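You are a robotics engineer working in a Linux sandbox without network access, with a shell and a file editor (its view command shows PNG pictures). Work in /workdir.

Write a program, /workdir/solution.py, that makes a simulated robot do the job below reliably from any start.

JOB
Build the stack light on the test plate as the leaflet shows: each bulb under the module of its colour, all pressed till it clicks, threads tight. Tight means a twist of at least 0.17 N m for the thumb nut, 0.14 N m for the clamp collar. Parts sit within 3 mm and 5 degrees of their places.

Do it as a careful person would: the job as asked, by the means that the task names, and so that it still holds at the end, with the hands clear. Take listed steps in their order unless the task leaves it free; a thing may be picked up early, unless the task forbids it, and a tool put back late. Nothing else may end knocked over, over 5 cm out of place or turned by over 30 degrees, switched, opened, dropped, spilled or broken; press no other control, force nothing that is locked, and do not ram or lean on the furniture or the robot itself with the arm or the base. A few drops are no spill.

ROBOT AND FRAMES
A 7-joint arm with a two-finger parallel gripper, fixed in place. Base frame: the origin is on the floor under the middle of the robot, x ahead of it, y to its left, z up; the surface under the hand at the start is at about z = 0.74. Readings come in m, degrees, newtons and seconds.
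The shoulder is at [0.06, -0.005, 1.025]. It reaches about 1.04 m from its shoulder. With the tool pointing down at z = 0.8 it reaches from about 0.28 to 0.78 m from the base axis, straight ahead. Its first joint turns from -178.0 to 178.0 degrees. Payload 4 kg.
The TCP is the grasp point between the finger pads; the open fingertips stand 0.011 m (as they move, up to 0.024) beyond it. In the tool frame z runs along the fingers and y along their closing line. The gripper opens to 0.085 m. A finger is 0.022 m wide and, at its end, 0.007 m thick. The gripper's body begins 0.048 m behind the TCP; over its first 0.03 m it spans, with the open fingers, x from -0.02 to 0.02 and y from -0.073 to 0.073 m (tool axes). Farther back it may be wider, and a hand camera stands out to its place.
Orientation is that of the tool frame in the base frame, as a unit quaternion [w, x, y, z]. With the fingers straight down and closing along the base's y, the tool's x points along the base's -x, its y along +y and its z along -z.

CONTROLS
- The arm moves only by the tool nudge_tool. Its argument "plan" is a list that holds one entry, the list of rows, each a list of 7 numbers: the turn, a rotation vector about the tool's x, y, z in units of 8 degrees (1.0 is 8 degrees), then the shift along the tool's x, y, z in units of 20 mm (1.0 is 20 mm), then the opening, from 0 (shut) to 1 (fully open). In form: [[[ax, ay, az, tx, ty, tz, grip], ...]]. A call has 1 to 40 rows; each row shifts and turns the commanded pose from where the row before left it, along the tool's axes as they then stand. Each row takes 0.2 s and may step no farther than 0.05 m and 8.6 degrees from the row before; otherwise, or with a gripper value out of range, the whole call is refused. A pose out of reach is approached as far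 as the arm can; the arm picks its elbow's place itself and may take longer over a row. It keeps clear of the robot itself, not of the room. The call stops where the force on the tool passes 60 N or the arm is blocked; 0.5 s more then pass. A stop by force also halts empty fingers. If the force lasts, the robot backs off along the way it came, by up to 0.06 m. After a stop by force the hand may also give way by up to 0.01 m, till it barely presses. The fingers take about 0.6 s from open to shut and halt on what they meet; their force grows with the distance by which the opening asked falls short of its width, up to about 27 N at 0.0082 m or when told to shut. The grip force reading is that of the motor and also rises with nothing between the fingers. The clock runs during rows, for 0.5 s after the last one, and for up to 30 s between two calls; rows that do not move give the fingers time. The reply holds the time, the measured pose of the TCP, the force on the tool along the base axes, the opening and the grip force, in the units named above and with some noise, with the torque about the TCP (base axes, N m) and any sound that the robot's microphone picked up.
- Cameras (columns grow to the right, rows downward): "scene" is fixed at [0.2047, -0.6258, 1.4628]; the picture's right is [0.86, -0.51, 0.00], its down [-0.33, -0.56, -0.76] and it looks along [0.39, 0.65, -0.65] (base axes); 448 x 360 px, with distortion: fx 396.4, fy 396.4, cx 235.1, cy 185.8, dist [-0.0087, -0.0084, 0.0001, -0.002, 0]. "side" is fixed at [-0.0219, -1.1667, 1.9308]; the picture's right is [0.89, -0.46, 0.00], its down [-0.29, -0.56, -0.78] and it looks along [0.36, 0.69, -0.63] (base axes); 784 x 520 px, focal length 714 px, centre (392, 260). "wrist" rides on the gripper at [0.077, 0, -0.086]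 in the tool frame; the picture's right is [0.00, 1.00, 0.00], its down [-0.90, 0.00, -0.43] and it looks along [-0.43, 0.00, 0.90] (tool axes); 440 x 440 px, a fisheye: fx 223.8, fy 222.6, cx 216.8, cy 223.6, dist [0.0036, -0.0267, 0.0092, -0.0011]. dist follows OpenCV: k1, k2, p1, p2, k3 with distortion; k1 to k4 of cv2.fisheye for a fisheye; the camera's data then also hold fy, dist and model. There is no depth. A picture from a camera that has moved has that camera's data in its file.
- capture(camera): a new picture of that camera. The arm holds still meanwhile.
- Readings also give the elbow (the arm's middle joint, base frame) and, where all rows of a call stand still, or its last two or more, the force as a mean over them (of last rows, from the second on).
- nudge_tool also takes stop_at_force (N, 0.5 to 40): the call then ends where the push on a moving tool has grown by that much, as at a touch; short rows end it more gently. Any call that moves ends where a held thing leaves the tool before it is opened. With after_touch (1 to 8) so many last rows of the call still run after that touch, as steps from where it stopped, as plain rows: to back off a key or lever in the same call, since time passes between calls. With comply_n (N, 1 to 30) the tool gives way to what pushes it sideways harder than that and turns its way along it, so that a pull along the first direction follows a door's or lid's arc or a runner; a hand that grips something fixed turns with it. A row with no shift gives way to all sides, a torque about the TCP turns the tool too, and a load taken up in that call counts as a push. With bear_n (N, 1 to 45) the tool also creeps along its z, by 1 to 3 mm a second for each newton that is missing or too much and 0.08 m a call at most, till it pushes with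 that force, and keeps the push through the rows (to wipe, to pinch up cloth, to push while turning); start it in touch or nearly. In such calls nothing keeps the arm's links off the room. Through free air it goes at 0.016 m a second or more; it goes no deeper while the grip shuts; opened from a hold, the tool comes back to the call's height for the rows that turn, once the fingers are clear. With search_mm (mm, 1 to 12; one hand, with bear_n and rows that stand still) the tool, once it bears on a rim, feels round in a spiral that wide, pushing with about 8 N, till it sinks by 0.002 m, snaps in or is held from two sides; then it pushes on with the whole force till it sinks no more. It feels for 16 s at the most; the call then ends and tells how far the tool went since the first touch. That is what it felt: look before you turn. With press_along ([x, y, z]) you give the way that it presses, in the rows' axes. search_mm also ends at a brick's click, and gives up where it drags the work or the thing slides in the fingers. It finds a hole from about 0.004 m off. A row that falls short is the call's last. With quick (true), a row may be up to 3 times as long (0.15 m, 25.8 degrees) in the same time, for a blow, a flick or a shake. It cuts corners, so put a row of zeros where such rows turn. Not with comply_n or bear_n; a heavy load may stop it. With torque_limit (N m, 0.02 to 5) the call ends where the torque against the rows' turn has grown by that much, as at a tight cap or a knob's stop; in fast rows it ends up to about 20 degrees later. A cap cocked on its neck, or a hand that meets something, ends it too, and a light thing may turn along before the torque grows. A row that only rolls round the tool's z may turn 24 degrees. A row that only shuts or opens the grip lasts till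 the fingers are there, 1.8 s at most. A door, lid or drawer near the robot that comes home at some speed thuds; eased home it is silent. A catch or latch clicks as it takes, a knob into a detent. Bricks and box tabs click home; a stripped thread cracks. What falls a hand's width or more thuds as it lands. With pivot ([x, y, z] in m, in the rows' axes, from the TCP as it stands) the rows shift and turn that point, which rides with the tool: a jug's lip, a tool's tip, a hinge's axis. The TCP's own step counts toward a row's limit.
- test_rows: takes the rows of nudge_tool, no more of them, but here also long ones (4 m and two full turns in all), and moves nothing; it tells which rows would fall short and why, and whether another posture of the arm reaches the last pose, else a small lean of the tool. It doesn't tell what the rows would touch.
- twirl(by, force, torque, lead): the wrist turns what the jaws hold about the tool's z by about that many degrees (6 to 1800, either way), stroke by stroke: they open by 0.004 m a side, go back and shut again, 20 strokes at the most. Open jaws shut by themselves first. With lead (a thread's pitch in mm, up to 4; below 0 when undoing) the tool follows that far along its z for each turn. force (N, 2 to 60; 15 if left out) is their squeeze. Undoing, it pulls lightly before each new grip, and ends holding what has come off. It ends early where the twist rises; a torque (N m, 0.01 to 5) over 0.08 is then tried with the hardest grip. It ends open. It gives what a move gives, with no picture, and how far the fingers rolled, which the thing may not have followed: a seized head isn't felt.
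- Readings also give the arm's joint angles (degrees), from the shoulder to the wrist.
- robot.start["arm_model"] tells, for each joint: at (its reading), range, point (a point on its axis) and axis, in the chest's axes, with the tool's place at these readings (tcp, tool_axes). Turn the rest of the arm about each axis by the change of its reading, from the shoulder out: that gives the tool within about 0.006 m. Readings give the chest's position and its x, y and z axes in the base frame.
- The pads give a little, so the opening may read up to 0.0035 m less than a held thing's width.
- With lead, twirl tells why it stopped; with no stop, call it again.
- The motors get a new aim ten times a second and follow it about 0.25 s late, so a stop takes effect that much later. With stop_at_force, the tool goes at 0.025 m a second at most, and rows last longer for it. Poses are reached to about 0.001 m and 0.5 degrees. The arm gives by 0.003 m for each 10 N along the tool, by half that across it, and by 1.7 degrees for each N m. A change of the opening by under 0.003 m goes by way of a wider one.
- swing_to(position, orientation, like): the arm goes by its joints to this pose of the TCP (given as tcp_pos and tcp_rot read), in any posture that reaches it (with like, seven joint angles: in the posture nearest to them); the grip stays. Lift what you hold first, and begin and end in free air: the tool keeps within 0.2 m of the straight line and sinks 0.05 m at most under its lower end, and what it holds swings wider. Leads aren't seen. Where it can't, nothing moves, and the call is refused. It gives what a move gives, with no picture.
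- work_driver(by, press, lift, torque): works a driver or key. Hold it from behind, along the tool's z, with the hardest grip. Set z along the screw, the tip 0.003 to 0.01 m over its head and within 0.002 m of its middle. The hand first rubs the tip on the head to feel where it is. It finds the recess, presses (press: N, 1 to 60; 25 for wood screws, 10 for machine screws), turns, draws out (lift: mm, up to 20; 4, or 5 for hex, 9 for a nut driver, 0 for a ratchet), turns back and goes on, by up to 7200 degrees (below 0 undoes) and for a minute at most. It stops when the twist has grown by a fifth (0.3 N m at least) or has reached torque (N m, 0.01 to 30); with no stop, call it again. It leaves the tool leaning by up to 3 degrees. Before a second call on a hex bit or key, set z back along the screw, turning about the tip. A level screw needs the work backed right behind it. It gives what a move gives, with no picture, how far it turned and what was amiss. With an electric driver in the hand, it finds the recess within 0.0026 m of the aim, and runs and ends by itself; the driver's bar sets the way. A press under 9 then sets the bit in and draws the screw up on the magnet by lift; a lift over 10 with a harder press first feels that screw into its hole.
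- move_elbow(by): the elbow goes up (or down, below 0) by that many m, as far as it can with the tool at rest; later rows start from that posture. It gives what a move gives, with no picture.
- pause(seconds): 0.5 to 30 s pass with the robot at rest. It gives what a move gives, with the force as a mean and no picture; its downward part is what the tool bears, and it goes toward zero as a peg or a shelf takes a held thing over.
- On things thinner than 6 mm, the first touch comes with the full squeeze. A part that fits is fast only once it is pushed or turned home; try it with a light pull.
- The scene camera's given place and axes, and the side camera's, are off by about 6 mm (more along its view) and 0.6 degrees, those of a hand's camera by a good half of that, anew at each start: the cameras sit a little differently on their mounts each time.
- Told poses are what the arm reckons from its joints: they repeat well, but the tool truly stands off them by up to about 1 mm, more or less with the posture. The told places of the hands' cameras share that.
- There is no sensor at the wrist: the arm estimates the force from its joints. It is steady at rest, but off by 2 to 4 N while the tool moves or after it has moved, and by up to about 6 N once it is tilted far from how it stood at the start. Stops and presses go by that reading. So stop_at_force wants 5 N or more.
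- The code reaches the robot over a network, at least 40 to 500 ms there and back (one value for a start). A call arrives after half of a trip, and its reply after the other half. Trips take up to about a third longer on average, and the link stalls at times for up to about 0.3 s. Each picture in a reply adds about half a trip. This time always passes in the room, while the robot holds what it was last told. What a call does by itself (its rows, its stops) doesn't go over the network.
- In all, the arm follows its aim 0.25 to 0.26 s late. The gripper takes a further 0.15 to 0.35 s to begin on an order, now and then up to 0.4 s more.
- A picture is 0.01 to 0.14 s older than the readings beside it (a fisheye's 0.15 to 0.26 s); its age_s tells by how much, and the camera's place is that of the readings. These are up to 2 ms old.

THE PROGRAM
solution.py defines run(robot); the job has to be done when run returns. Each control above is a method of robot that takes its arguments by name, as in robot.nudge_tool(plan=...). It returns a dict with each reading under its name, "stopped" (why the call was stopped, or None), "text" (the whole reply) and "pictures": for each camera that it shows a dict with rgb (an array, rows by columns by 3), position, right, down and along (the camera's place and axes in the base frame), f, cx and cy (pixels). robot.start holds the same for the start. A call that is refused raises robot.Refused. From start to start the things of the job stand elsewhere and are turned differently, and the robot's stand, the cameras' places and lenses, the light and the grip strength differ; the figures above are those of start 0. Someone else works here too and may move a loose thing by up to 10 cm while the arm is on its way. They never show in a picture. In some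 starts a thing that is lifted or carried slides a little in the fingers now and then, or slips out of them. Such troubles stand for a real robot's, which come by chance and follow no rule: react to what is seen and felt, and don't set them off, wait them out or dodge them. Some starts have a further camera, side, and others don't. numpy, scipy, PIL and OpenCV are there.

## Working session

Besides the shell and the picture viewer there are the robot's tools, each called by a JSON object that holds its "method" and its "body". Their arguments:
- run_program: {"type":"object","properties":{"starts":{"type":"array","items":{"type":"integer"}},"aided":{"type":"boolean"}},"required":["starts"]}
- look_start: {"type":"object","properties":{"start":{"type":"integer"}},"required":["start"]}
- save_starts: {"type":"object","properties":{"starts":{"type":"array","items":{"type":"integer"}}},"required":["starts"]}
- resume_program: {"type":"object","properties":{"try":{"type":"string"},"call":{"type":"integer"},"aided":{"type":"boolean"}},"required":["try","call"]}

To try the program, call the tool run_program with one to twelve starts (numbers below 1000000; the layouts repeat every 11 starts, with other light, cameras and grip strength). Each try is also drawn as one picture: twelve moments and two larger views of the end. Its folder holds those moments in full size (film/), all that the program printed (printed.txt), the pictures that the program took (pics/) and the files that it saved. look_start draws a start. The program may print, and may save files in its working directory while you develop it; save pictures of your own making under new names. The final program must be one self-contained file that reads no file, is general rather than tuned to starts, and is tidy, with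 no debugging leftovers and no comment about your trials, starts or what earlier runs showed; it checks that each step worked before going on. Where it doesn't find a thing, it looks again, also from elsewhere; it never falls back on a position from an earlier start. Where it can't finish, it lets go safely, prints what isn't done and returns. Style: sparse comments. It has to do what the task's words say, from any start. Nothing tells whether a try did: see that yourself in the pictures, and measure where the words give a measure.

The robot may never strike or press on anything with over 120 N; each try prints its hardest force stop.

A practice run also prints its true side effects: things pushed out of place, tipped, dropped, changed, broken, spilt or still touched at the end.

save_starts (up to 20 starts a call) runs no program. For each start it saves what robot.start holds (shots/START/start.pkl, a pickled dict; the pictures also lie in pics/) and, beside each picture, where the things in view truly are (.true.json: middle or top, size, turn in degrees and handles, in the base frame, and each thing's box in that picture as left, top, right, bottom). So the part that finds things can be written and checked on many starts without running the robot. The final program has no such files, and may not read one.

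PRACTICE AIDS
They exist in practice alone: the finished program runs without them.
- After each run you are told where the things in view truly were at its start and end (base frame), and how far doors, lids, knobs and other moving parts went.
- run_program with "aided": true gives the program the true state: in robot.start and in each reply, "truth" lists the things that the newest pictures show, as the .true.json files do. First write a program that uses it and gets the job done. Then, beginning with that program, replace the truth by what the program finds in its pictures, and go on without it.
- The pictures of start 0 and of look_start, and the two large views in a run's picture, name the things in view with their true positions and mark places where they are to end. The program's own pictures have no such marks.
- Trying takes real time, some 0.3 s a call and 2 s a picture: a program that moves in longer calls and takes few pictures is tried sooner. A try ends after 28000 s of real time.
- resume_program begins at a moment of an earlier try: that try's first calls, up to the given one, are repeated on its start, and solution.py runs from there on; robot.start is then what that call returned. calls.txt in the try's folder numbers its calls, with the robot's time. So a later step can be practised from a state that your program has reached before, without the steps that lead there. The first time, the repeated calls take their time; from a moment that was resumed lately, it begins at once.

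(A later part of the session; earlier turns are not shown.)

```bash
cd /workdir; cat src/a_shapes.py src/b_view.py
```

```text
"""Builds the stack light on the test plate, guided by the wrist camera."""
import heapq
import itertools
import math
from collections import namedtuple
from functools import lru_cache

import cv2
import numpy as np
from scipy.optimize import least_squares
from scipy.spatial.transform import Rotation

MM = 0.001
TABLE = 0.74
UP = np.array([0.0, 0.0, 1.0])
COLOURS = ('blue', 'green', 'amber', 'red')


# ---------------------------------------------------------------- geometry

def unit(v):
    return v / (np.linalg.norm(v, axis=-1, keepdims=True) + 1e-12)


def wrap(degrees):
    return (degrees + 180) % 360 - 180


def spin(axis, degrees):
    return Rotation.from_rotvec(np.radians(degrees) * np.asarray(axis, float)).as_matrix()


def rot_y(degrees):
    return spin([0, 1, 0], degrees)


def rot_z(degrees):
    return spin(UP, degrees)


def heading(v):
    return math.degrees(math.atan2(v[1], v[0]))


def angle(a, b):
    return math.degrees(math.acos(np.clip(a @ b, -1, 1)))


def grid(*axes):
    return np.stack(np.meshgrid(*axes, indexing='ij'), -1).reshape(-1, len(axes))


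def ring(angles):
    return np.stack([np.cos(angles), np.sin(angles), 0 * angles], -1)


def flat_disc(radius, step):
    ticks = np.arange(-int(radius / step), int(radius / step) + 1) * step
    points = grid(ticks, ticks, [0.0])
    return points[np.linalg.norm(points, axis=1) <= radius]


class Pose(namedtuple('Pose', 'p R')):
    def __call__(self, points):
        return np.asarray(points) @ self.R.T + self.p

    def __matmul__(self, other):
        return Pose(self(other.p), self.R @ other.R)

    def local(self, points):
        return (np.asarray(points) - self.p) @ self.R

    def inverse(self):
        return Pose(-self.p @ self.R, self.R.T)

    def shifted(self, by):
        return Pose(self.p + by, self.R)

    def raised(self, by):
        return self.shifted(UP * by)

    @property
    def axis(self):
        return self.R[:, 2]


def standing(xy, height=0.0, yaw=0.0):
    return Pose(np.array([xy[0], xy[1], TABLE + height]), rot_z(yaw))


# ---------------------------------------------------------------- shapes

# How well each kind of surface agrees with each label that a pixel can get.
UNSEEN, BARE, SHADE, DARK, MID, LIGHT, BLUE, GREEN, AMBER, RED = range(10)
AGREEMENT = {
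    'black': [0, -1.5, -0.5, 1.0, 0.8, -0.2, -0.7, -0.7, -0.7, -0.7],
    'grey': [0, -1.5, -0.3, 0.2, 1.0, 1.0, -0.7, -0.7, -0.7, -0.7],
    'dull': [0, -1.0, 0.5, 0.8, 0.6, 0.0, -0.7, -0.7, -0.7, -0.7],
    'pale': [0, -0.2, 0.5, -0.3, 0.6, 1.0, -0.7, -0.7, -0.7, -0.7],
    'metal': [0, -0.6, 0.5, 0.3, 1.0, 1.0, -0.7, -0.7, -0.7, -0.7],
    'mirror': [0, -0.1, 0.2, 0.0, 0.2, 0.2, -0.7, -0.7, -0.7, -0.7],
    'hole': [0, -0.5, 0.6, 1.5, 0.4, -0.2, -0.7, -0.7, -0.7, -0.7],
    'blue': [0, -1.5, -0.8, -0.5, -0.4, -0.2, 2.0, -1.0, -1.0, -1.0],
    'green': [0, -1.5, -0.8, -0.5, -0.4, -0.2, -1.0, 2.0, -1.0, -1.0],
    'amber': [0, -1.2, -0.6, -0.5, -0.4, -0.2, -1.0, -1.0, 2.0, -1.0],
    'red': [0, -1.5, -0.8, -0.5, -0.4, -0.2, -1.0, -1.0, -1.0, 2.0],
}
FACES = list(AGREEMENT)
AGREE = np.array(list(AGREEMENT.values()), np.float32)


class Round:
    """A solid of revolution about z. The profile runs (r, z, surface up to there) in mm,
    from the middle of the underside outwards, up and back in."""

    def __init__(self, profile, at=(0, 0), soft=()):
        self.at = np.array([*at, 0]) * MM
        self.corners = np.array([row[:2] for row in profile], float) * MM
        self.faces = [FACES.index(row[2]) for row in profile[1:]]
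        self.rims = [c for i, c in enumerate(self.corners) if c[0] > 0 and i not in soft]
        self.radius, self.top = self.corners.max(0)
        self.bottom = self.corners[:, 1].min()
        self.walls = [(a, b) for a, b in zip(self.corners, self.corners[1:]) if b[1] > a[1]]

    def inside(self, points, skin):
        q = points - self.at
        r, z = np.hypot(q[..., 0], q[..., 1]), q[..., 2]
        reach = np.interp(z, [c[1] for w in self.walls for c in w], [c[0] for w in self.walls for c in w])
        return (r < reach - skin) & (z > self.bottom + skin) & (z < self.top - skin)

    def distance(self, points):
        q = points - self.at
        out = np.hypot(q[..., 0], q[..., 1]) - self.radius
        off = np.maximum(q[..., 2] - self.top, self.bottom - q[..., 2])
        return np.hypot(np.maximum(out, 0), np.maximum(off, 0)) + np.minimum(np.maximum(out, off), 0)

    def surface(self, step):
        for a, b, face in zip(self.corners, self.corners[1:], self.faces):
            length = np.linalg.norm(b - a)
            slope = (b - a) / length
            bands = math.ceil(length / step)
            for i in range(bands):
                r, z = a + (b - a) * (i + 0.5) / bands
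                n = max(4, round(2 * math.pi * r / step))
                out = ring((np.arange(n) + i / 2) * 2 * math.pi / n)
                yield (self.at + out * r + UP * z, out * slope[1] - UP * slope[0],
                       np.full(n, 2 * math.pi * r * length / bands / n), np.full(n, face))

    def lines(self, eye):
        eye = eye - self.at
        toward, away = math.atan2(eye[1], eye[0]), math.hypot(eye[0], eye[1]) + 1e-9
        for r, z in self.rims:
            turn = toward + np.linspace(0, 2 * math.pi, 2 * round(6 + r / MM), endpoint=False)
            yield self.at + ring(turn) * r + UP * z, ring(turn + math.pi / 2)
        for a, b in self.walls:
            cosine = (a[0] + (b[0] - a[0]) / (b[1] - a[1]) * (eye[2] - a[1])) / away
            if abs(cosine) < 0.9 and b[1] - a[1] > 5 * MM:
                along = a + (b - a) * np.linspace(0.15, 0.85, round((b[1] - a[1]) / (3 * MM)))[:, None]
                for out in ring(toward + math.acos(cosine) * np.array([1, -1])):
                    way = unit(out * (b[0] - a[0]) + UP * (b[1] - a[1]))
                    yield self.at + along[:, :1] * out + along[:, 1:] * UP, np.tile(way, (len(along), 1))

    def hull(self):
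        out = ring(np.linspace(0, 2 * math.pi, 20, endpoint=False))
        return np.vstack([self.at + out * r + UP * z for r, z in self.corners if r > 0])


class Block:
    """A box standing on z = 0; sizes in mm."""

    def __init__(self, length, width, height, face):
        self.half = np.array([length, width, height]) * MM / 2
        self.middle = UP * self.half[2]
        self.face = FACES.index(face)
        self.radius, self.top = math.hypot(*self.half[:2]), height * MM

    def inside(self, points, skin):
        return (np.abs(points - self.middle) < self.half - skin).all(-1)

    def distance(self, points):
        out = np.abs(points - self.middle) - self.half
        return np.linalg.norm(np.maximum(out, 0), axis=-1) + np.minimum(out.max(-1), 0)

    def surface(self, step):
        counts = np.ceil(2 * self.half / step).astype(int)
        ticks = [((np.arange(n) + 0.5) / n * 2 - 1) * h for n, h in zip(counts, self.half)]
        for k in range(3):
            for side in (-1, 1):
                points = grid(*[[side * self.half[k]] if j == k else ticks[j] for j in range(3)])
                area = 4 * self.half.prod() / self.half[k] / len(points)
                yield (points + self.middle, np.tile(np.eye(3)[k] * side, (len(points), 1)),
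                       np.full(len(points), area), np.full(len(points), self.face))

    def lines(self, eye):
        for k in range(2):
            ticks = np.linspace(-0.92, 0.92, round(self.half[k] / (3 * MM))) * self.half[k]
            sides = [-self.half[1 - k], self.half[1 - k]]
            points = grid(*([ticks, sides] if k == 0 else [sides, ticks]), [0, self.top])
            yield points, np.tile(np.eye(3)[k], (len(points), 1))

    def hull(self):
        return grid(*[[-h, h] for h in self.half]) + self.middle


class Shape:
    """Solids, and marks that are only seen; the origin is the middle of the underside."""

    def __init__(self, *solids, marks=()):
        self.solids, self.marks = solids, tuple(marks)
        self.radius = max(s.radius for s in solids)
        self.height = max(s.top for s in solids)
        self.round = all(isinstance(s, Round) for s in solids)
        step = np.clip(self.radius / 4, 3 * MM, 8 * MM)
        patches = [patch for s in solids for patch in s.surface(step)]
        self.points, self.normals, self.areas, self.faces = map(np.concatenate, zip(*patches))

    def distance(self, points):
        return np.min([s.distance(points) for s in self.solids], 0)

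    def visible(self, points, eye):
        steps = np.geomspace(0.8 * MM, max(self.height, 2 * self.radius), 24)[:, None, None]
        probes = points + unit(eye - points) * steps
        return ~np.any([s.inside(probes, 0.15 * MM).any(0) for s in self.solids], 0)

    def edges(self, eye):
        points, ways = map(np.vstack, zip(*[line for s in self.solids + self.marks for line in s.lines(eye)]))
        seen = self.visible(points, eye)
        return points[seen], ways[seen]

    def hides(self, points, eye):
        """Which points of another thing lie behind this one."""
        rays, size = unit(eye - points), math.hypot(self.radius, self.height / 2) + MM
        to_middle = UP * self.height / 2 - points
        along = (to_middle * rays).sum(1)
        hidden = (along > -size) & (np.linalg.norm(to_middle - rays * along[:, None], axis=1) < size)
        if hidden.any():
            steps = np.maximum(along[hidden] + np.linspace(-size, size, 40)[:, None], 2.5 * MM)
            probes = points[hidden] + rays[hidden] * steps[..., None]
            hidden[hidden] = np.any([s.inside(probes, -0.8 * MM).any(0) for s in self.solids], 0)
        return hidden


class Tent:
    """A card folded to a triangle; the origin is the middle of its front edge, and y points to its back."""
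    radius, height = 0.37, 0.26

    def __init__(self):
        self.solids = [self]

    def hull(self):
        return np.array([(x, y, z) for x in (-0.212, 0.212) for y, z in ((0, 0), (0.15, self.height), (0.3, 0))])

    def distance(self, points):
        end = np.abs(points[..., 0]) - 0.212
        slope = (np.abs(points[..., 1] - 0.15) - 0.15) * 0.866 + points[..., 2] * 0.5
        return np.hypot(np.maximum(end, 0), np.maximum(slope, 0)) + np.minimum(np.maximum(end, slope), 0)


def spot(radius, height, at):
    return Round([(0, height, 'hole'), (radius, height, 'hole')], at)


def can(*sides):
    return Shape(Round([(0, 0, 'hole'), (21.5, 0, 'hole'), (25, 0, 'black'), *sides, (25, 35, 'black'),
                        (21, 35, 'black'), (21, 41.7, 'black'), (5.6, 41.7, 'black'), (0, 41.7, 'hole')]))


def bulb(colour):
    return Shape(Round([(0, 0, 'metal'), (4.7, 0, 'metal'), (4.7, 9, 'mirror'), (7.4, 9, 'pale'), (7.4, 14, 'pale'),
                        (7.4, 28, colour), (5.8, 30, colour), (0, 30, colour)]))


STUD = 54 * MM
STUD_PROFILE = [(0, 8, 'metal'), (2.5, 8, 'metal'), (2.5, 20.5, 'metal'), (0, 20.5, 'metal')]
PLATE = Shape(Block(169.5, 89.5, 8, 'metal'), *[Round(STUD_PROFILE, (x, 0)) for x in (-54, 54)])
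RACK = Shape(Block(245, 37, 13, 'pale'))
LEAFLET = Tent()
SHAPES = {
    'foot': Shape(Block(136, 48, 6, 'black'),
                  Round([(0, 6, 'black'), (14, 6, 'black'), (14, 31.5, 'black'), (9.3, 31.5, 'black'), (0, 31.5, 'hole')]),
                  marks=[spot(3.6, 6, (x, 0)) for x in (-54, 54)]),
    'nut': Shape(Round([(0, 0, 'hole'), (3, 0, 'hole'), (7, 0, 'metal'), (7, 4, 'mirror'), (11.7, 4, 'metal'),
                        (11.7, 14, 'mirror'), (2.8, 14, 'metal'), (0, 14, 'hole')])),
    'pole': Shape(Round([(0, 0, 'hole'), (9, 0, 'metal'), (9, 60, 'pale'), (7, 60, 'metal'), (7, 73, 'black'),
                         (0, 73, 'black')])),
    'collar': Shape(Round([(0, 0, 'hole'), (14.5, 0, 'hole'), (18.7, 0, 'grey'), (18.7, 15, 'dull'), (9.3, 15, 'grey'),
                           (0, 15, 'hole')])),
    'housing': can((25, 15, 'black'), (25, 21, 'pale')),
    'buzzer': Shape(Round([(0, 0, 'hole'), (21.5, 0, 'hole'), (25, 0, 'pale'), (25, 26.7, 'pale'), (21, 26.7, 'pale'),
                           (21, 31.5, 'black'), (0, 31.5, 'black')])),
    'cap': Shape(Round([(0, 0, 'hole'), (21.5, 0, 'hole'), (25, 0, 'grey'), (25, 12.5, 'dull'), (19, 15, 'grey'),
                        (10, 17, 'grey'), (0, 18, 'grey')], soft=(4, 5))),
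    **{f'{c} bulb': bulb(c) for c in COLOURS},
    **{f'{c} module': can((25, 31, c)) for c in COLOURS},
}


# The width to grip; the heights on the part of the fingertips and of the middle of its side; its seat's height
# on the part that carries it; and how far above that seat it meets that part, and where the fit gets close.
Fit = namedtuple('Fit', 'width tip waist rise entry close')
FITS = {kind: Fit(*np.array(row) * MM) for kind, row in {
    'foot': (28, 11, 19, 8, 12.5, 12.5),
    'nut': (23.4, 4, 9, 19.5, 1, 1),
    'pole': (18, 40, 30, 6, 25.5, 25.5),
    'collar': (37.4, 3, 7.5, 20.5, 52.5, 28.5),
    'housing': (50, 14, 17, 60, 13, 13),
    'bulb': (14.8, 15, 18.5, 33, 8.7, 8.7),
    'module': (50, 14, 17, 36.2, 27, 5.5),
    'buzzer': (50, 8, 13, 36.2, 5.5, 5.5),
    'cap': (50, 3, 6, 26.2, 5.3, 5.3),
}.items()}
Thread = namedtuple('Thread', 'length pitch turns')
THREADS = {'nut': Thread(5.5 * MM, 0.8, 6), 'collar': Thread(4 * MM, 1.0, 3)}

PAD = 0.011


def fingertip(width):
    """How far the fingertips stand beyond the TCP at an opening."""
    return math.sqrt(0.05715 ** 2 - (width / 2 - 0.0049) ** 2) - 0.0325


def finger_pieces(width):
    """Convex pieces of both fingers and their links: half the thickness in x, and the outline in y and z."""
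    gap, tip = width / 2, fingertip(width)
    pieces = [
        (PAD, [(gap, tip), (gap + 0.007, tip), (gap + 0.008, tip - 0.038), (gap, tip - 0.038)]),
        (0.012, [(gap + 0.007, tip - 0.008), (gap + 0.016, tip - 0.036), (gap + 0.007, tip - 0.04)]),
        (0.014, [(gap + 0.003, tip - 0.04), (gap + 0.018, tip - 0.035), (gap + 0.032, tip - 0.047),
                 (gap + 0.034, tip - 0.06), (gap / 2 + 0.052, -0.075), (gap / 2 + 0.046, -0.1), (0.03, -0.1)]),
        (0.02, [(gap + 0.002, tip - 0.04), (gap + 0.013, tip - 0.04), (gap + 0.014, tip - 0.048), (0.02, -0.083),
                (0.006, -0.078)]),
    ]
    return [(half, np.array(outline) * [side, 1]) for side in (-1, 1) for half, outline in pieces]


def finger_hulls(width):
    return [np.array([(x, y, z) for x in (-half, half) for y, z in outline]) for half, outline in finger_pieces(width)]


PALM = np.vstack([grid([-0.02, 0.02], [-0.03, 0.03], [-0.048]), grid([-0.038, 0.038], [-0.04, 0.04], [-0.085])])
BODY = np.array([(0, 0, -0.09, 0.04), (0, 0, -0.12, 0.04), (0, 0, -0.15, 0.04),
                 *[(0, 0, z, 0.047) for z in np.arange(-0.18, -0.32, -0.03)],
                 *[(-0.04, y, z, 0.02) for y in (-0.01, 0.01) for z in (-0.09, -0.115)],
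                 (0.079, 0, -0.098, 0.026), (0.055, 0, -0.115, 0.015), *[(0.057, y, -0.15, 0.027) for y in (-0.025, 0, 0.025)]])


@lru_cache(maxsize=None)
def hand_balls(width):
    """Balls (x, y, z, radius) that outline the hand, in the tool frame."""
    points = [(x, *spot) for half, outline in finger_pieces(width) for a, b in zip(outline, np.roll(outline, 1, 0))
              for spot in np.linspace(a, b, math.ceil(np.linalg.norm(b - a) / 0.008), endpoint=False)
              for x in (-half, 0, half)]
    return np.vstack([np.pad(np.vstack([points, PALM]), ((0, 0), (0, 1))), BODY])


def part_balls(shape, pose):
    points = np.vstack([shape.points[::3]] + [solid.hull()[::1 + shape.round] for solid in shape.solids])
    return np.pad(pose(points), ((0, 0), (0, 1)))


# ---------------------------------------------------------------- pictures

class View:
    """One wrist picture, with the tool's pose and opening at the time."""

    def __init__(self, picture, tool, width):
        self.focal = np.array([picture['f'], picture['fy']])
        self.centre = np.array([picture['cx'], picture['cy']])
        self.lens = picture['dist']
        axes = np.array([picture['right'], picture['down'], picture['along']], float).T
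        self.told = self.eye = Pose(np.array(picture['position'], float), Rotation.from_matrix(axes).as_matrix())
        self.tool, self.width = tool, width
        rgb = picture['rgb'].astype(np.float32) / 255
        self.size = rgb.shape[:2]
        self.image = cv2.GaussianBlur(rgb, (0, 0), 0.6)
        self.log = np.log(cv2.GaussianBlur(rgb, (0, 0), 0.8) + 0.02)
        self.pixels = grid(np.arange(self.size[0]), np.arange(self.size[1]))[:, ::-1].reshape(*self.size, 2)
        self.adjust(np.zeros(6))
        self.mask_hand()

    def adjust(self, mount):
        self.eye = self.told @ Pose(mount[:3], Rotation.from_rotvec(mount[3:]).as_matrix())

    def mask_hand(self):
        hand = self.cover([self.tool(h) for h in finger_hulls(self.width) + [PALM]], 2)
        inner = np.zeros(self.size, bool)
        inner[3:-3, 3:-3] = True
        self.clear = inner & ~hand & (np.linalg.norm(self.pixels - self.centre, axis=-1) < 1.04 * self.focal[0])

    def bend(self, t):
        k, s = self.lens, t * t
        return 1 + s * (k[0] + s * (k[1] + s * (k[2] + s * k[3])))

    def project(self, points):
        q = self.eye.local(points)
        r = np.hypot(q[..., 0], q[..., 1]) + 1e-12
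        t = np.minimum(np.arctan2(r, q[..., 2]), 1.5)
        return q[..., :2] * (t * self.bend(t) / r)[..., None] * self.focal + self.centre

    def ground(self):
        """Where each pixel's ray meets the table's plane."""
        x = (self.pixels - self.centre) / self.focal
        t = r = np.linalg.norm(x, axis=-1) + 1e-12
        for _ in range(5):
            t = r / self.bend(np.minimum(t, 1.5))
        rays = np.dstack([x * (np.sin(t) / r)[..., None], np.cos(t)]) @ self.eye.R.T
        return self.eye.p + rays * ((self.eye.p[2] - TABLE) / np.maximum(-rays[..., 2:], 0.02))

    def at(self, layer, uv):
        column = np.clip(uv[..., 0] + 0.5, 0, self.size[1] - 1).astype(int)
        return layer[np.clip(uv[..., 1] + 0.5, 0, self.size[0] - 1).astype(int), column]

    def cover(self, hulls, grow=0):
        mask = np.zeros(self.size, np.uint8)
        for hull in hulls:
            ends = hull[cv2.convexHull(self.project(hull).astype(np.float32), returnPoints=False)[:, 0]]
            blend = np.linspace(0, 1, 6, endpoint=False)[:, None]
            border = ends[:, None] * (1 - blend) + np.roll(ends, -1, 0)[:, None] * blend
            cv2.fillPoly(mask, [np.round(self.project(border.reshape(-1, 3)) * 8).astype(np.int32)], 1, shift=3)
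        return cv2.dilate(mask, np.ones((2 * grow + 1,) * 2, np.uint8)) > 0

    def tint(self):
        return self.log[..., [0, 2]] - self.log[..., 1:2]

    def classify(self, table_tint):
        """Labels the pixels by hue and lightness relative to the table."""
        tint, light = self.tint() - table_tint, self.log.mean(-1)
        for _ in range(3):
            alike = self.clear & (np.linalg.norm(tint, axis=-1) < 0.06)
            if alike.any():
                tint = tint - np.median(tint[alike], 0)
        weight = alike.astype(np.float32)
        level = np.median(light[alike]) if alike.any() else np.median(light)
        light = light - level
        light -= cv2.GaussianBlur(light * weight, (0, 0), 20) / (cv2.GaussianBlur(weight, (0, 0), 20) + 0.05)
        red, blue = tint[..., 0], tint[..., 1]
        labels = np.select([light < -0.55, light < -0.18], [DARK, MID], LIGHT).astype(np.uint8)
        tan = blue < 0.085
        labels[tan & (light > -0.75)] = SHADE
        labels[tan & (light > -0.25)] = BARE
        vivid = light > -1.5
        labels[vivid & (blue > 0.36) & (red < -0.12)] = BLUE
        labels[vivid & (red < -0.27) & (blue < 0.15)] = GREEN
        labels[vivid & (blue < -0.22) & (red > -0.1)] = AMBER
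        labels[vivid & (red > 0.2) & (red > -blue)] = RED
        self.labels = labels * self.clear

    def normals(self, points, ways):
        uv = self.project(points)
        along = unit(self.project(points + ways * 1e-4) - uv)
        return uv, np.stack([-along[..., 1], along[..., 0]], -1)

    def contrast(self, uv, normal, offsets):
        """The colour step across an edge, at offsets (pixels) along its normal."""
        spots = (uv[:, None] + normal[:, None] * offsets[:, None]).astype(np.float32)
        half = normal[:, None].astype(np.float32) / 2
        ahead, behind = (cv2.remap(self.image, s[..., 0], s[..., 1], cv2.INTER_CUBIC) for s in (spots + half, spots - half))
        return np.linalg.norm(ahead - behind, axis=-1)

    def unhidden(self, points, others):
        seen = np.ones(len(points), bool)
        for shape, pose in others:
            seen &= ~shape.hides(pose.local(points), pose.local(self.eye.p))
        return seen

    def outline(self, shape, pose, others=()):
        """The model's edge points that this picture can show among the other things, in the shape's frame."""
        points, ways = shape.edges(pose.local(self.eye.p))
        seen = self.at(self.clear, self.project(pose(points))) & self.unhidden(pose(points), others)
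        return points[seen], ways[seen]

    def match(self, shape, pose, reach, others=()):
        """Pairs model edge points with the picture's nearest edges."""
        points, ways = self.outline(shape, pose, others)
        if len(points) < 8:
            return None
        uv, normal = self.normals(pose(points), ways @ pose.R.T)
        offsets = np.arange(-reach - 0.25, reach + 0.26, 0.25)
        step = self.contrast(uv, normal, offsets)
        peak = (step[:, 1:-1] >= step[:, :-2]) & (step[:, 1:-1] > step[:, 2:])
        merit = peak * step[:, 1:-1] * np.exp(-(offsets[1:-1] / reach) ** 2)
        best, rows = merit.argmax(1) + 1, np.arange(len(points))
        before, top, after = step[rows, best - 1], step[rows, best], step[rows, best + 1]
        offset = offsets[best] + 0.125 * (before - after) / np.minimum(before - 2 * top + after, -1e-9)
        weight = np.clip((top - 0.02) / 0.07, 0, 1) * (merit.max(1) > 0)
        return points, uv + normal * np.clip(offset, -reach, reach)[:, None], normal, weight

    def misses(self, pose, match):
        points, found, normal, weight = match
        return ((self.project(pose(points)) - found) * normal).sum(1) * weight

    def edge_scores(self, shape, pose, shifts, others=()):
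        """How sharply the picture shows the model's edges, for each shift of the pose."""
        points, ways = self.outline(shape, pose, others)
        if len(points) < 8:
            return np.zeros(len(shifts))
        normal = self.normals(pose(points), ways @ pose.R.T)[1]
        uv = self.project(pose(points) + shifts[:, None]).reshape(-1, 2)
        normal = np.tile(normal, (len(shifts), 1))
        sharp = np.concatenate([self.contrast(uv[i:i + 30000], normal[i:i + 30000], np.zeros(1))[:, 0]
                                for i in range(0, len(uv), 30000)])
        return (np.minimum(sharp / 0.08, 1) * self.at(self.clear, uv)).reshape(len(shifts), -1).mean(1)

    def colour_scores(self, shape, pose, shifts, labels, others=()):
        """The surface area that agrees with the labels for each shift of the pose, and the most there could be."""
        eye = pose.local(self.eye.p - shifts.mean(0))
        facing = (unit(eye - shape.points) * shape.normals).sum(1)
        seen = facing > 0.05
        seen[seen] = shape.visible(shape.points[seen], eye) & self.unhidden(pose(shape.points[seen]), others)
        found = self.at(labels, self.project(pose(shape.points[seen]) + shifts[:, None]))
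        area, faces = (shape.areas * facing)[seen] / MM ** 2, shape.faces[seen]
        return AGREE[faces, found] @ area, ((found > 0) * AGREE[faces].max(1)) @ area

    def full_score(self, shape, pose):
        return self.colour_scores(shape, pose, np.zeros((1, 3)), np.ones_like(self.labels))[1][0]


SLIDE = np.eye(6)[:2]
SLIDE_AND_TURN = np.eye(6)[[0, 1, 5]]


def freedom_of(shape, pose):
    return SLIDE if shape.round and abs(pose.axis[2]) > 0.7 else SLIDE_AND_TURN


def moved(pose, twist, about=0.0):
    """Shifts a pose and turns it about the point at a height on its axis."""
    turn = Rotation.from_rotvec(twist[3:]).as_matrix()
    arm = pose.axis * about
    return Pose(pose.p + twist[:3] + arm - turn @ arm, turn @ pose.R)


def align(views, shape, pose, freedom, others=(), reaches=(3, 2, 1.5), stiffness=0.1):
    """Fits a pose to the edges; also gives the share of the model's edges that lie on the picture's."""
    scale = freedom * np.array([MM] * 3 + [MM / max(shape.radius, shape.height / 2)] * 3)
    start, x, support = pose, np.zeros(len(freedom)), 0.0
    for reach in reaches:
        matches = [(v, m) for v in views if (m := v.match(shape, pose, reach, others))]
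        if not matches:
            return pose, 0.0

        def misses(x):
            trial = moved(start, x @ scale, shape.height / 2)
            return np.concatenate([v.misses(trial, m) for v, m in matches] + [x * stiffness])

        x = least_squares(misses, x, loss='cauchy', f_scale=reach / 4, max_nfev=8).x
        pose = moved(start, x @ scale, shape.height / 2)
        weight = np.concatenate([m[3] for _, m in matches])
        support = np.mean(weight * (np.abs(misses(x)[:len(weight)]) < 0.8 * weight))
    return pose, support


def refit(view, shape, pose, others, spread):
    """A thing's pose as a close picture shows it, within about the spread of the given one, and its support."""
    shifts = flat_disc(spread, 0.0005)
    start = pose.shifted(shifts[view.edge_scores(shape, pose, shifts, others).argmax()])
    return align([view], shape, start, freedom_of(shape, pose), others, reaches=(2, 1.5))


def calibrate(views, things, mount):
    """Fits the camera's seat on the hand together with the (shape, pose) things that it saw from several sides."""
    x = np.concatenate([mount / MM, np.zeros(3 * len(things))])

    def poses(x):
        return [moved(pose, np.array([dx * MM, dy * MM, 0, 0, 0, turn / 50 * (not shape.round)]))
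                for (shape, pose), (dx, dy, turn) in zip(things, x[6:].reshape(-1, 3))]

    def misses(x):
        trial = poses(x)
        for view in views:
            view.adjust(x[:6] * MM)
        return np.concatenate([view.misses(trial[i], m) for view, i, m in matches] + [x * 0.1])

    for view in views:
        view.adjust(mount)
    for reach in (6, 4, 3, 2, 1.5):
        matches = [(view, i, m) for i, pose in enumerate(poses(x)) for view in views
                   if np.linalg.norm(pose.p - view.eye.p) < 0.4 and (m := view.match(things[i][0], pose, reach))]
        x = least_squares(misses, x, loss='cauchy', f_scale=reach / 4, max_nfev=5).x
    return x[:6] * MM, poses(x), np.median(np.abs(misses(x)))
```

```bash
cd /workdir; cat src/c_world.py src/d_arm.py
```

```text
# ---------------------------------------------------------------- the bench

class Part:
    def __init__(self, name, host=None, aside=0.0):
        self.name, self.kind, self.shape = name, name.split()[-1], SHAPES[name]
        self.fit, self.thread = FITS[self.kind], THREADS.get(self.kind)
        self.clicks = not self.thread and name != 'foot'
        self.host, self.aside = host, aside
        self.pose = self.last_seen = None
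        self.state, self.searches, self.slides = 'loose', 1, 0

    @property
    def middle(self):
        return self.pose(UP * self.shape.height / 2)

    def lose(self, near):
        self.pose, self.last_seen, self.state, self.searches = None, near, 'loose', 0


def hulls(shape, pose):
    return [pose(solid.hull()) for solid in shape.solids]


def rests(name, upright_only=False):
    """The ways a part can rest, each with its middle over the origin."""
    shape = SHAPES[name]
    if not shape.round:
        return [standing((0, 0), yaw=yaw) for yaw in range(0, 180, 10)]
    poses = [standing((0, 0))]
    if not upright_only:
        poses.append(Pose(UP * (TABLE + shape.height), rot_y(180)))
        for yaw in range(0, 360, 30):
            turn = rot_z(yaw) @ rot_y(90)
            poses.append(Pose(UP * (TABLE + shape.radius) - turn[:, 2] * shape.height / 2, turn))
    return poses


class GroundMap:
    """How often each cell just above the table got each label."""
    STEP = 0.004

    def __init__(self, views, height=0.008):
        xs, ys = np.arange(0.1, 1.2, self.STEP), np.arange(-0.8, 0.8, self.STEP)
        self.points = grid(xs, ys, [TABLE + height]).reshape(len(xs), len(ys), 3)
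        votes = np.zeros((len(xs), len(ys), 10), np.float32)
        for view in views:
            weight = np.linalg.norm(self.points - view.eye.p, axis=-1, keepdims=True) ** -3
            votes += np.eye(10, dtype=np.float32)[view.at(view.labels, view.project(self.points))] * weight
        self.votes = votes / (votes[..., 1:].sum(-1, keepdims=True) + 1e-6)

    def share(self, *labels):
        return self.votes[..., labels].sum(-1)

    def find(self, inside, around, length, width, open_side=False):
        """The rectangle that is best filled in one map and bordered in another."""
        ticks = np.arange(-int(length / 2 / self.STEP) - 8, int(length / 2 / self.STEP) + 9) * self.STEP
        cells = grid(ticks, ticks, [0]).reshape(len(ticks), len(ticks), 3)
        best = (-1, None)
        for yaw in range(-180 if open_side else 0, 180, 3):
            local = cells @ rot_z(yaw)
            out = (np.abs(local[..., :2]) - [length / 2, width / 2]).max(-1)
            body = (out < 0).astype(np.float32)
            border = ((out > 0.004) & (out < 0.02) & ((local[..., 1] < width / 2) | (not open_side))).astype(np.float32)
            score = cv2.filter2D(inside, -1, body / body.sum()) * cv2.filter2D(around, -1, border / border.sum())
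            if score.max() > best[0]:
                best = (score.max(), standing(self.points.reshape(-1, 3)[score.argmax()], yaw=yaw))
        return best[1] if best[0] > 0.5 else None

    def table(self):
        bare = cv2.morphologyEx((self.share(BARE) > 0.6).astype(np.uint8), cv2.MORPH_OPEN, np.ones((3, 3)))
        _, pieces, stats, _ = cv2.connectedComponentsWithStats(bare)
        cells = self.points[pieces == 1 + stats[1:, cv2.CC_STAT_AREA].argmax()][:, :2]
        (x, y), size, yaw = cv2.minAreaRect(cells.astype(np.float32))
        return standing((x, y), yaw=yaw), np.array(size) / 2


class Bench:
    """What is known of the table, the fixtures and the parts."""

    def __init__(self):
        foot = Part('foot')
        pole = Part('pole', foot)
        self.parts = [foot, Part('nut', aside=-STUD), Part('nut', aside=STUD), pole, Part('collar', pole), Part('housing', pole)]
        for colour in COLOURS:
            self.parts += [Part(f'{colour} {kind}', self.parts[-1]) for kind in ('bulb', 'module')]
        for name in ('buzzer', 'cap'):
            self.parts.append(Part(name, self.parts[-1]))
        self.plate = self.rack = self.leaflet = self.table = self.tint = None
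        self.mount = np.zeros(6)

    def prepare(self, view):
        view.adjust(self.mount)
        view.mask_hand()
        if self.tint is None:
            below = np.linalg.norm(view.ground()[..., :2] - view.eye.p[:2], axis=-1) < 0.25
            self.tint = np.median(view.tint()[below & view.clear], 0)
        view.classify(self.tint)
        return view

    def find_plate(self, views):
        ground = GroundMap(views)
        self.plate = ground.find(ground.share(DARK, MID, LIGHT), ground.share(BARE, SHADE), 0.17, 0.09)
        return self.plate is not None

    def find_fixtures(self, views):
        ground = GroundMap(views)
        light, bare = ground.share(LIGHT), ground.share(BARE, SHADE)
        self.table = ground.table()
        self.rack = ground.find(light, bare, 0.245, 0.037)
        if self.rack is not None:
            self.rack = align(views, RACK, self.rack, SLIDE_AND_TURN, reaches=(4, 3, 2))[0]
        inner = self.inset(ground.points) > 0
        strip = ground.find(light * inner, np.where(inner, bare, 1 - light), 0.42, 0.03, open_side=True)
        if strip is not None:
            self.leaflet = Pose(strip([0, -0.023, 0]), strip.R)
        return self.rack is not None

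    def fixtures(self):
        return [(s, p) for s, p in ((PLATE, self.plate), (RACK, self.rack), (LEAFLET, self.leaflet)) if p is not None]

    def things(self, without=()):
        return self.fixtures() + [(p.shape, p.pose) for p in self.parts
                                  if p.pose is not None and p.state != 'held' and p not in without]

    def inset(self, points):
        """How far points lie inside the table's edge."""
        pose, half = self.table
        return (half - np.abs(pose.local(points)[..., :2])).min(-1)

    def own_labels(self, view, without):
        """The labels, blanked where something other than the given parts accounts for them."""
        labels, ground = view.labels.copy(), view.ground()
        labels[(self.inset(ground) < 0.004) & (labels >= SHADE) & np.isin(labels, (BLUE, AMBER, RED), invert=True)] = 0
        labels[self.inset(ground) < -0.06] = UNSEEN
        for shape, pose in self.things(without):
            cover = view.cover(hulls(shape, pose), 4 if shape is LEAFLET else 1)
            labels[cover & (labels < BLUE if shape in (PLATE, RACK) else True)] = UNSEEN
        return labels

    def seat(self, part):
        base = self.plate if part.host is None else part.host.pose
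        return Pose(base([part.aside, 0, part.fit.rise]), base.R)

    def loose(self):
        return [p for p in self.parts if p.state == 'loose' and p.pose is not None]

    def room(self, tools, balls, without=(), most=0.03):
        """The least gap from the balls and the forearm, at any of the poses, to the things or the wall behind the table."""
        points = np.vstack([np.vstack([tool(balls[:, :3]), np.linspace(*forearm(tool), 9)]) for tool in tools])
        radii = np.tile(np.append(balls[:, 3], [0.055] * 9), len(tools))
        gaps = [most]
        for shape, pose in self.things(without):
            near = np.linalg.norm(points - pose.p, axis=1) < math.hypot(shape.radius, shape.height) + radii + most
            if near.any():
                gaps.append((shape.distance(pose.local(points[near])) - radii[near]).min() - 0.008 * (shape is LEAFLET))
        if self.table is not None:
            pose, half = self.table
            k = np.abs(pose.R[0, :2]).argmax()
            gaps.append((half[k] - pose.local(points)[:, k] * np.sign(pose.R[0, k]) - radii).min())
        return min(gaps)

    def others(self, part):
        return [(p.shape, p.pose) for p in self.parts if p.pose is not None and p is not part]

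    def agreement(self, view, part):
        """How well a picture agrees with the part's known place; None where it hardly shows that place."""
        shifts = flat_disc(0.002, 0.001)
        got, most = view.colour_scores(part.shape, part.pose, shifts, view.labels, self.others(part))
        return (got / most).max() if most.min() > 0.5 * view.full_score(part.shape, part.pose) else None

    def verify(self, view):
        """Forgets the places of loose parts that have gone from where the picture should show them."""
        gone = [p for p in self.loose() if np.linalg.norm(p.middle - view.eye.p) < 0.32
                and (quality := self.agreement(view, p)) is not None and quality < 0.15
                and (quality < 0 or refit(view, p.shape, p.pose, self.others(p), 0.002)[1] < 0.4)]
        for part in gone:
            LOG('gone', part.name, part.middle.round(3), round(self.agreement(view, part), 2))
        for part in gone:
            part.lose(part.middle)
        return gone

    @staticmethod
    def best_pose(looks, shape, poses, shifts):
        """Gives the mean agreeing area, its share of what is possible, and the pose."""
        best = (0.0, 0.0, None)
        for pose in poses:
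            got, most = np.mean([view.colour_scores(shape, pose, shifts, labels) for view, labels in looks], 0)
            i = got.argmax()
            if got[i] > best[0]:
                best = (got[i], got[i] / most[i], pose.shifted(shifts[i]))
        return best

    @staticmethod
    def nearest(looks, point, count=4):
        near = [look for look in looks if look[0].at(look[0].clear, look[0].project(point))]
        return sorted(near, key=lambda look: np.linalg.norm(look[0].eye.p - point))[:count]

    def stray_cells(self, looks):
        """Places on the table where something unexplained stands, in small groups."""
        pose, half = self.table
        cells = pose(grid(np.arange(-half[0], half[0], 0.003), np.arange(-half[1], half[1], 0.003), [0]))
        cells = cells[np.linalg.norm(cells[:, :2], axis=1) < 0.96]
        stray = np.zeros(len(cells), bool)
        for height in (0.004, 0.014):
            full = seen = 0
            for view, labels in looks:
                uv = view.project(cells + UP * height)
                near = np.linalg.norm(cells - view.eye.p, axis=1) < 0.25 + view.eye.p[2] - TABLE
                full = full + near * view.at(cv2.dilate((labels > SHADE).astype(np.uint8), np.ones((3, 3))), uv)
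                seen = seen + near * (view.at(labels, uv) > 0)
            stray |= full > 0.55 * np.maximum(seen, 1)
        cells = cells[stray] * [1, 1, 0]
        keys = np.unique(np.floor(cells / 0.036), axis=0, return_inverse=True)[1].ravel()
        return [cells[keys == k] for k in np.unique(keys) if (keys == k).sum() > 2]

    def search(self, views, upright_only, least):
        """Explains what is left in the pictures by the missing parts, the largest match first."""
        missing = [p for p in self.parts if p.pose is None]
        looks = [(view, self.own_labels(view, ())) for view in views]
        tiles = self.stray_cells(looks) if missing else []

        def judge(name, i):
            near = self.nearest(looks, tiles[i].mean(0) + UP * (TABLE + 0.01))
            if not near:
                return 0.0, 0.0, None
            shifts = tiles[i][::1 if SHAPES[name].round and upright_only else 2]
            return self.best_pose(near, SHAPES[name], rests(name, upright_only), shifts)

        queue = {(name, i): judge(name, i) for name in {p.name for p in missing} for i in range(len(tiles))}
        while queue:
            name, i = key = max(queue, key=lambda k: queue[k][0])
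            part, before = next((p for p in missing if p.name == name and p.pose is None), None), queue.pop(key)[0]
            if part is None or before < 60:
                continue
            area, quality, pose = judge(name, i)
            if area < 0.95 * before:
                queue[key] = area, quality, pose
            elif quality > least:
                near = [view for view, _ in self.nearest(looks, pose.p + UP * 0.01)]
                pose, support = align(near, part.shape, pose, freedom_of(part.shape, pose))
                share = area / np.mean([view.full_score(part.shape, pose) for view in near] or [np.inf])
                LOG(name, pose.p.round(4), pose.axis.round(1), round(area), round(share, 2), round(quality, 2), round(support, 2))
                if support > 0.3 and share > 0.25:
                    part.pose = pose
                    for view, labels in looks:
                        labels[view.cover(hulls(part.shape, pose), 1)] = UNSEEN

    def search_rack(self, views):
        """Looks for the pole in the rack's end holes."""
        pole = next(p for p in self.parts if p.name == 'pole')
        if pole.pose is not None or self.rack is None:
            return
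        looks = [(view, view.labels) for view in views]
        for end in (-1, 1):
            hole = standing(self.rack([end * 0.0975, 0, 0]), 0.004)
            near = self.nearest(looks, hole(UP * 0.06))
            if near:
                _, quality, pose = self.best_pose(near, pole.shape, [hole], flat_disc(0.005, 0.001))
                if quality > 0.55:
                    pose, support = align([view for view, _ in near], pole.shape, pose, SLIDE)
                    LOG('pole', pose.p.round(4), round(quality, 2), round(support, 2))
                    if support > 0.3:
                        pole.pose = pose

    def find_missing(self, views):
        self.search_rack(views)
        self.search(views, True, 0.6)
        self.search(views, False, 0.45)


# ---------------------------------------------------------------- the arm

SHOULDER = np.array([0.06, 0.0, 1.025])
UPPER_ARM, FOREARM, HAND = 0.4208, 0.3143, 0.3095
WIDE = 0.085
CAMERA = np.array([0.077, 0.0, -0.086])


class Setback(Exception):
    """A step did not work; another attempt may."""


def bearing(point):
    return heading(point - SHOULDER)


def tool_axes(yaw, tilt=0.0):
    """Fingers down with the camera toward the yaw; the tilt swings the fingertips that way."""
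    return rot_z(yaw) @ rot_y(-tilt) @ np.diag([1.0, -1.0, -1.0])


def attitude(tool):
    """The tool's lean, as a rotation vector, and its yaw, counted so that the wrist does not wind up."""
    lean = unit(np.cross(-UP, tool.axis)) * angle(-UP, tool.axis)
    yaw = heading(spin(lean, -1) @ tool.R[:, 0])
    return lean, bearing(tool.p) + wrap(yaw - bearing(tool.p))


def between(a, b, shares):
    (lean_a, yaw_a), (lean_b, yaw_b) = attitude(a), attitude(b)
    return [Pose(a.p + (b.p - a.p) * s, spin(lean_a + (lean_b - lean_a) * s, 1) @ tool_axes(yaw_a + (yaw_b - yaw_a) * s))
            for s in shares]


def path(a, b, step):
    (lean_a, yaw_a), (lean_b, yaw_b) = attitude(a), attitude(b)
    turn = abs(yaw_b - yaw_a) + np.linalg.norm(lean_b - lean_a)
    count = max(1, math.ceil(np.linalg.norm(b.p - a.p) / step), math.ceil(turn / 8))
    return between(a, b, np.arange(1, count + 1) / count)


def forearm(tool):
    """The elbow and the wrist for a pose of the tool, with the elbow up."""
    wrist = tool.p - HAND * tool.axis
    far, out = np.linalg.norm(wrist - SHOULDER), unit(wrist - SHOULDER)
    along = min((far ** 2 + UPPER_ARM ** 2 - FOREARM ** 2) / (2 * far), UPPER_ARM)
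    return SHOULDER + out * along + unit(UP - out * out[2]) * math.sqrt(UPPER_ARM ** 2 - along ** 2), wrist


def reachable(tool, slack=0.0):
    """Whether the arm gets there with its joints well off their limits."""
    elbow, wrist = forearm(tool)
    way = unit(wrist - elbow)
    unrolled = unit(way - tool.axis * (way @ tool.axis))
    return (0.27 < np.linalg.norm(wrist - SHOULDER) < 0.715 + slack and 10 < angle(way, tool.axis) < 110
            and angle(unrolled, tool.R[:, 0]) < 155)


class Arm:
    def __init__(self, robot):
        self.robot, self.clicks = robot, 0
        self.read(robot.start)
        self.opening = min(self.width, WIDE)
        self.from_camera = View(robot.start['pictures']['wrist'], self.tool, self.width).told.inverse() @ self.tool

    def read(self, reply):
        w, *xyz = reply['tcp_rot']
        self.tool = Pose(np.array(reply['tcp_pos'], float), Rotation.from_quat([*xyz, w]).as_matrix())
        self.width, self.joints = reply['grip_width'], reply['joint angles']
        heard = str(reply.get('heard'))
        self.clicks += heard.count('snap') - heard.count('pop')
        if reply.get('heard'): LOG('  heard', heard)
        self.rolled = reply.get('fingers rolled', 0)
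        return reply['stopped'] or ''

    def call(self, name, **arguments):
        """Gives the reason why the call was stopped, if it was."""
        try:
            return self.read(getattr(self.robot, name)(**arguments))
        except self.robot.Refused as why:
            raise Setback(f'{name} was refused: {why}')

    def nudge(self, steps, **options):
        rows = [[*map(float, step), float(self.opening / WIDE)] for step in steps]
        for first in range(0, len(rows), 40):
            if stopped := self.call('nudge_tool', plan=[rows[first:first + 40]], **options):
                return stopped
        return ''

    def move(self, *goals, step=0.04, **options):
        steps, here = [], self.tool
        for goal in goals:
            for there in path(here, goal, step):
                turn = Rotation.from_matrix(here.R.T @ there.R).as_rotvec(degrees=True)
                steps.append([*turn / 8, *here.local(there.p) / 0.02])
                here = there
            steps.append(np.zeros(6))
        return self.nudge(steps + [np.zeros(6)], **options)

    def feel(self, goal, force=6, step=0.005):
        """Moves slowly and tells whether something was touched."""
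        return bool(self.move(goal, step=step, stop_at_force=force))

    def bear(self, force, distance=0.0, **options):
        """Creeps straight down until the tool pushes with the force, and keeps pushing."""
        rows = min(7 + round(max(distance, 0) / 0.003), 40)
        self.nudge(np.zeros((rows, 6)), bear_n=force, press_along=(-UP @ self.tool.R).tolist(), **options)

    def grip(self, opening):
        self.opening = opening
        self.nudge(np.zeros((2, 6)))

    def roll_to(self, joint):
        turn = self.joints[6] - joint
        count = 1 + int(abs(turn) / 20)
        self.nudge([[0, 0, turn / count / 8, 0, 0, 0]] * count + [np.zeros(6)])

    def swing(self, tool):
        x, y, z, w = Rotation.from_matrix(tool.R).as_quat().tolist()
        return self.call('swing_to', position=tool.p.tolist(), orientation=[w, x, y, z], like=[0, 15, 0, 85, 0, 65, 0])

    def lift_elbow(self):
        if abs(self.joints[2]) > 25:
            self.call('move_elbow', by=0.3)

    def look(self):
        view = View(self.robot.capture(camera='wrist')['pictures']['wrist'], self.tool, self.width)
        self.tool = view.tool = view.told @ self.from_camera
        return view
```

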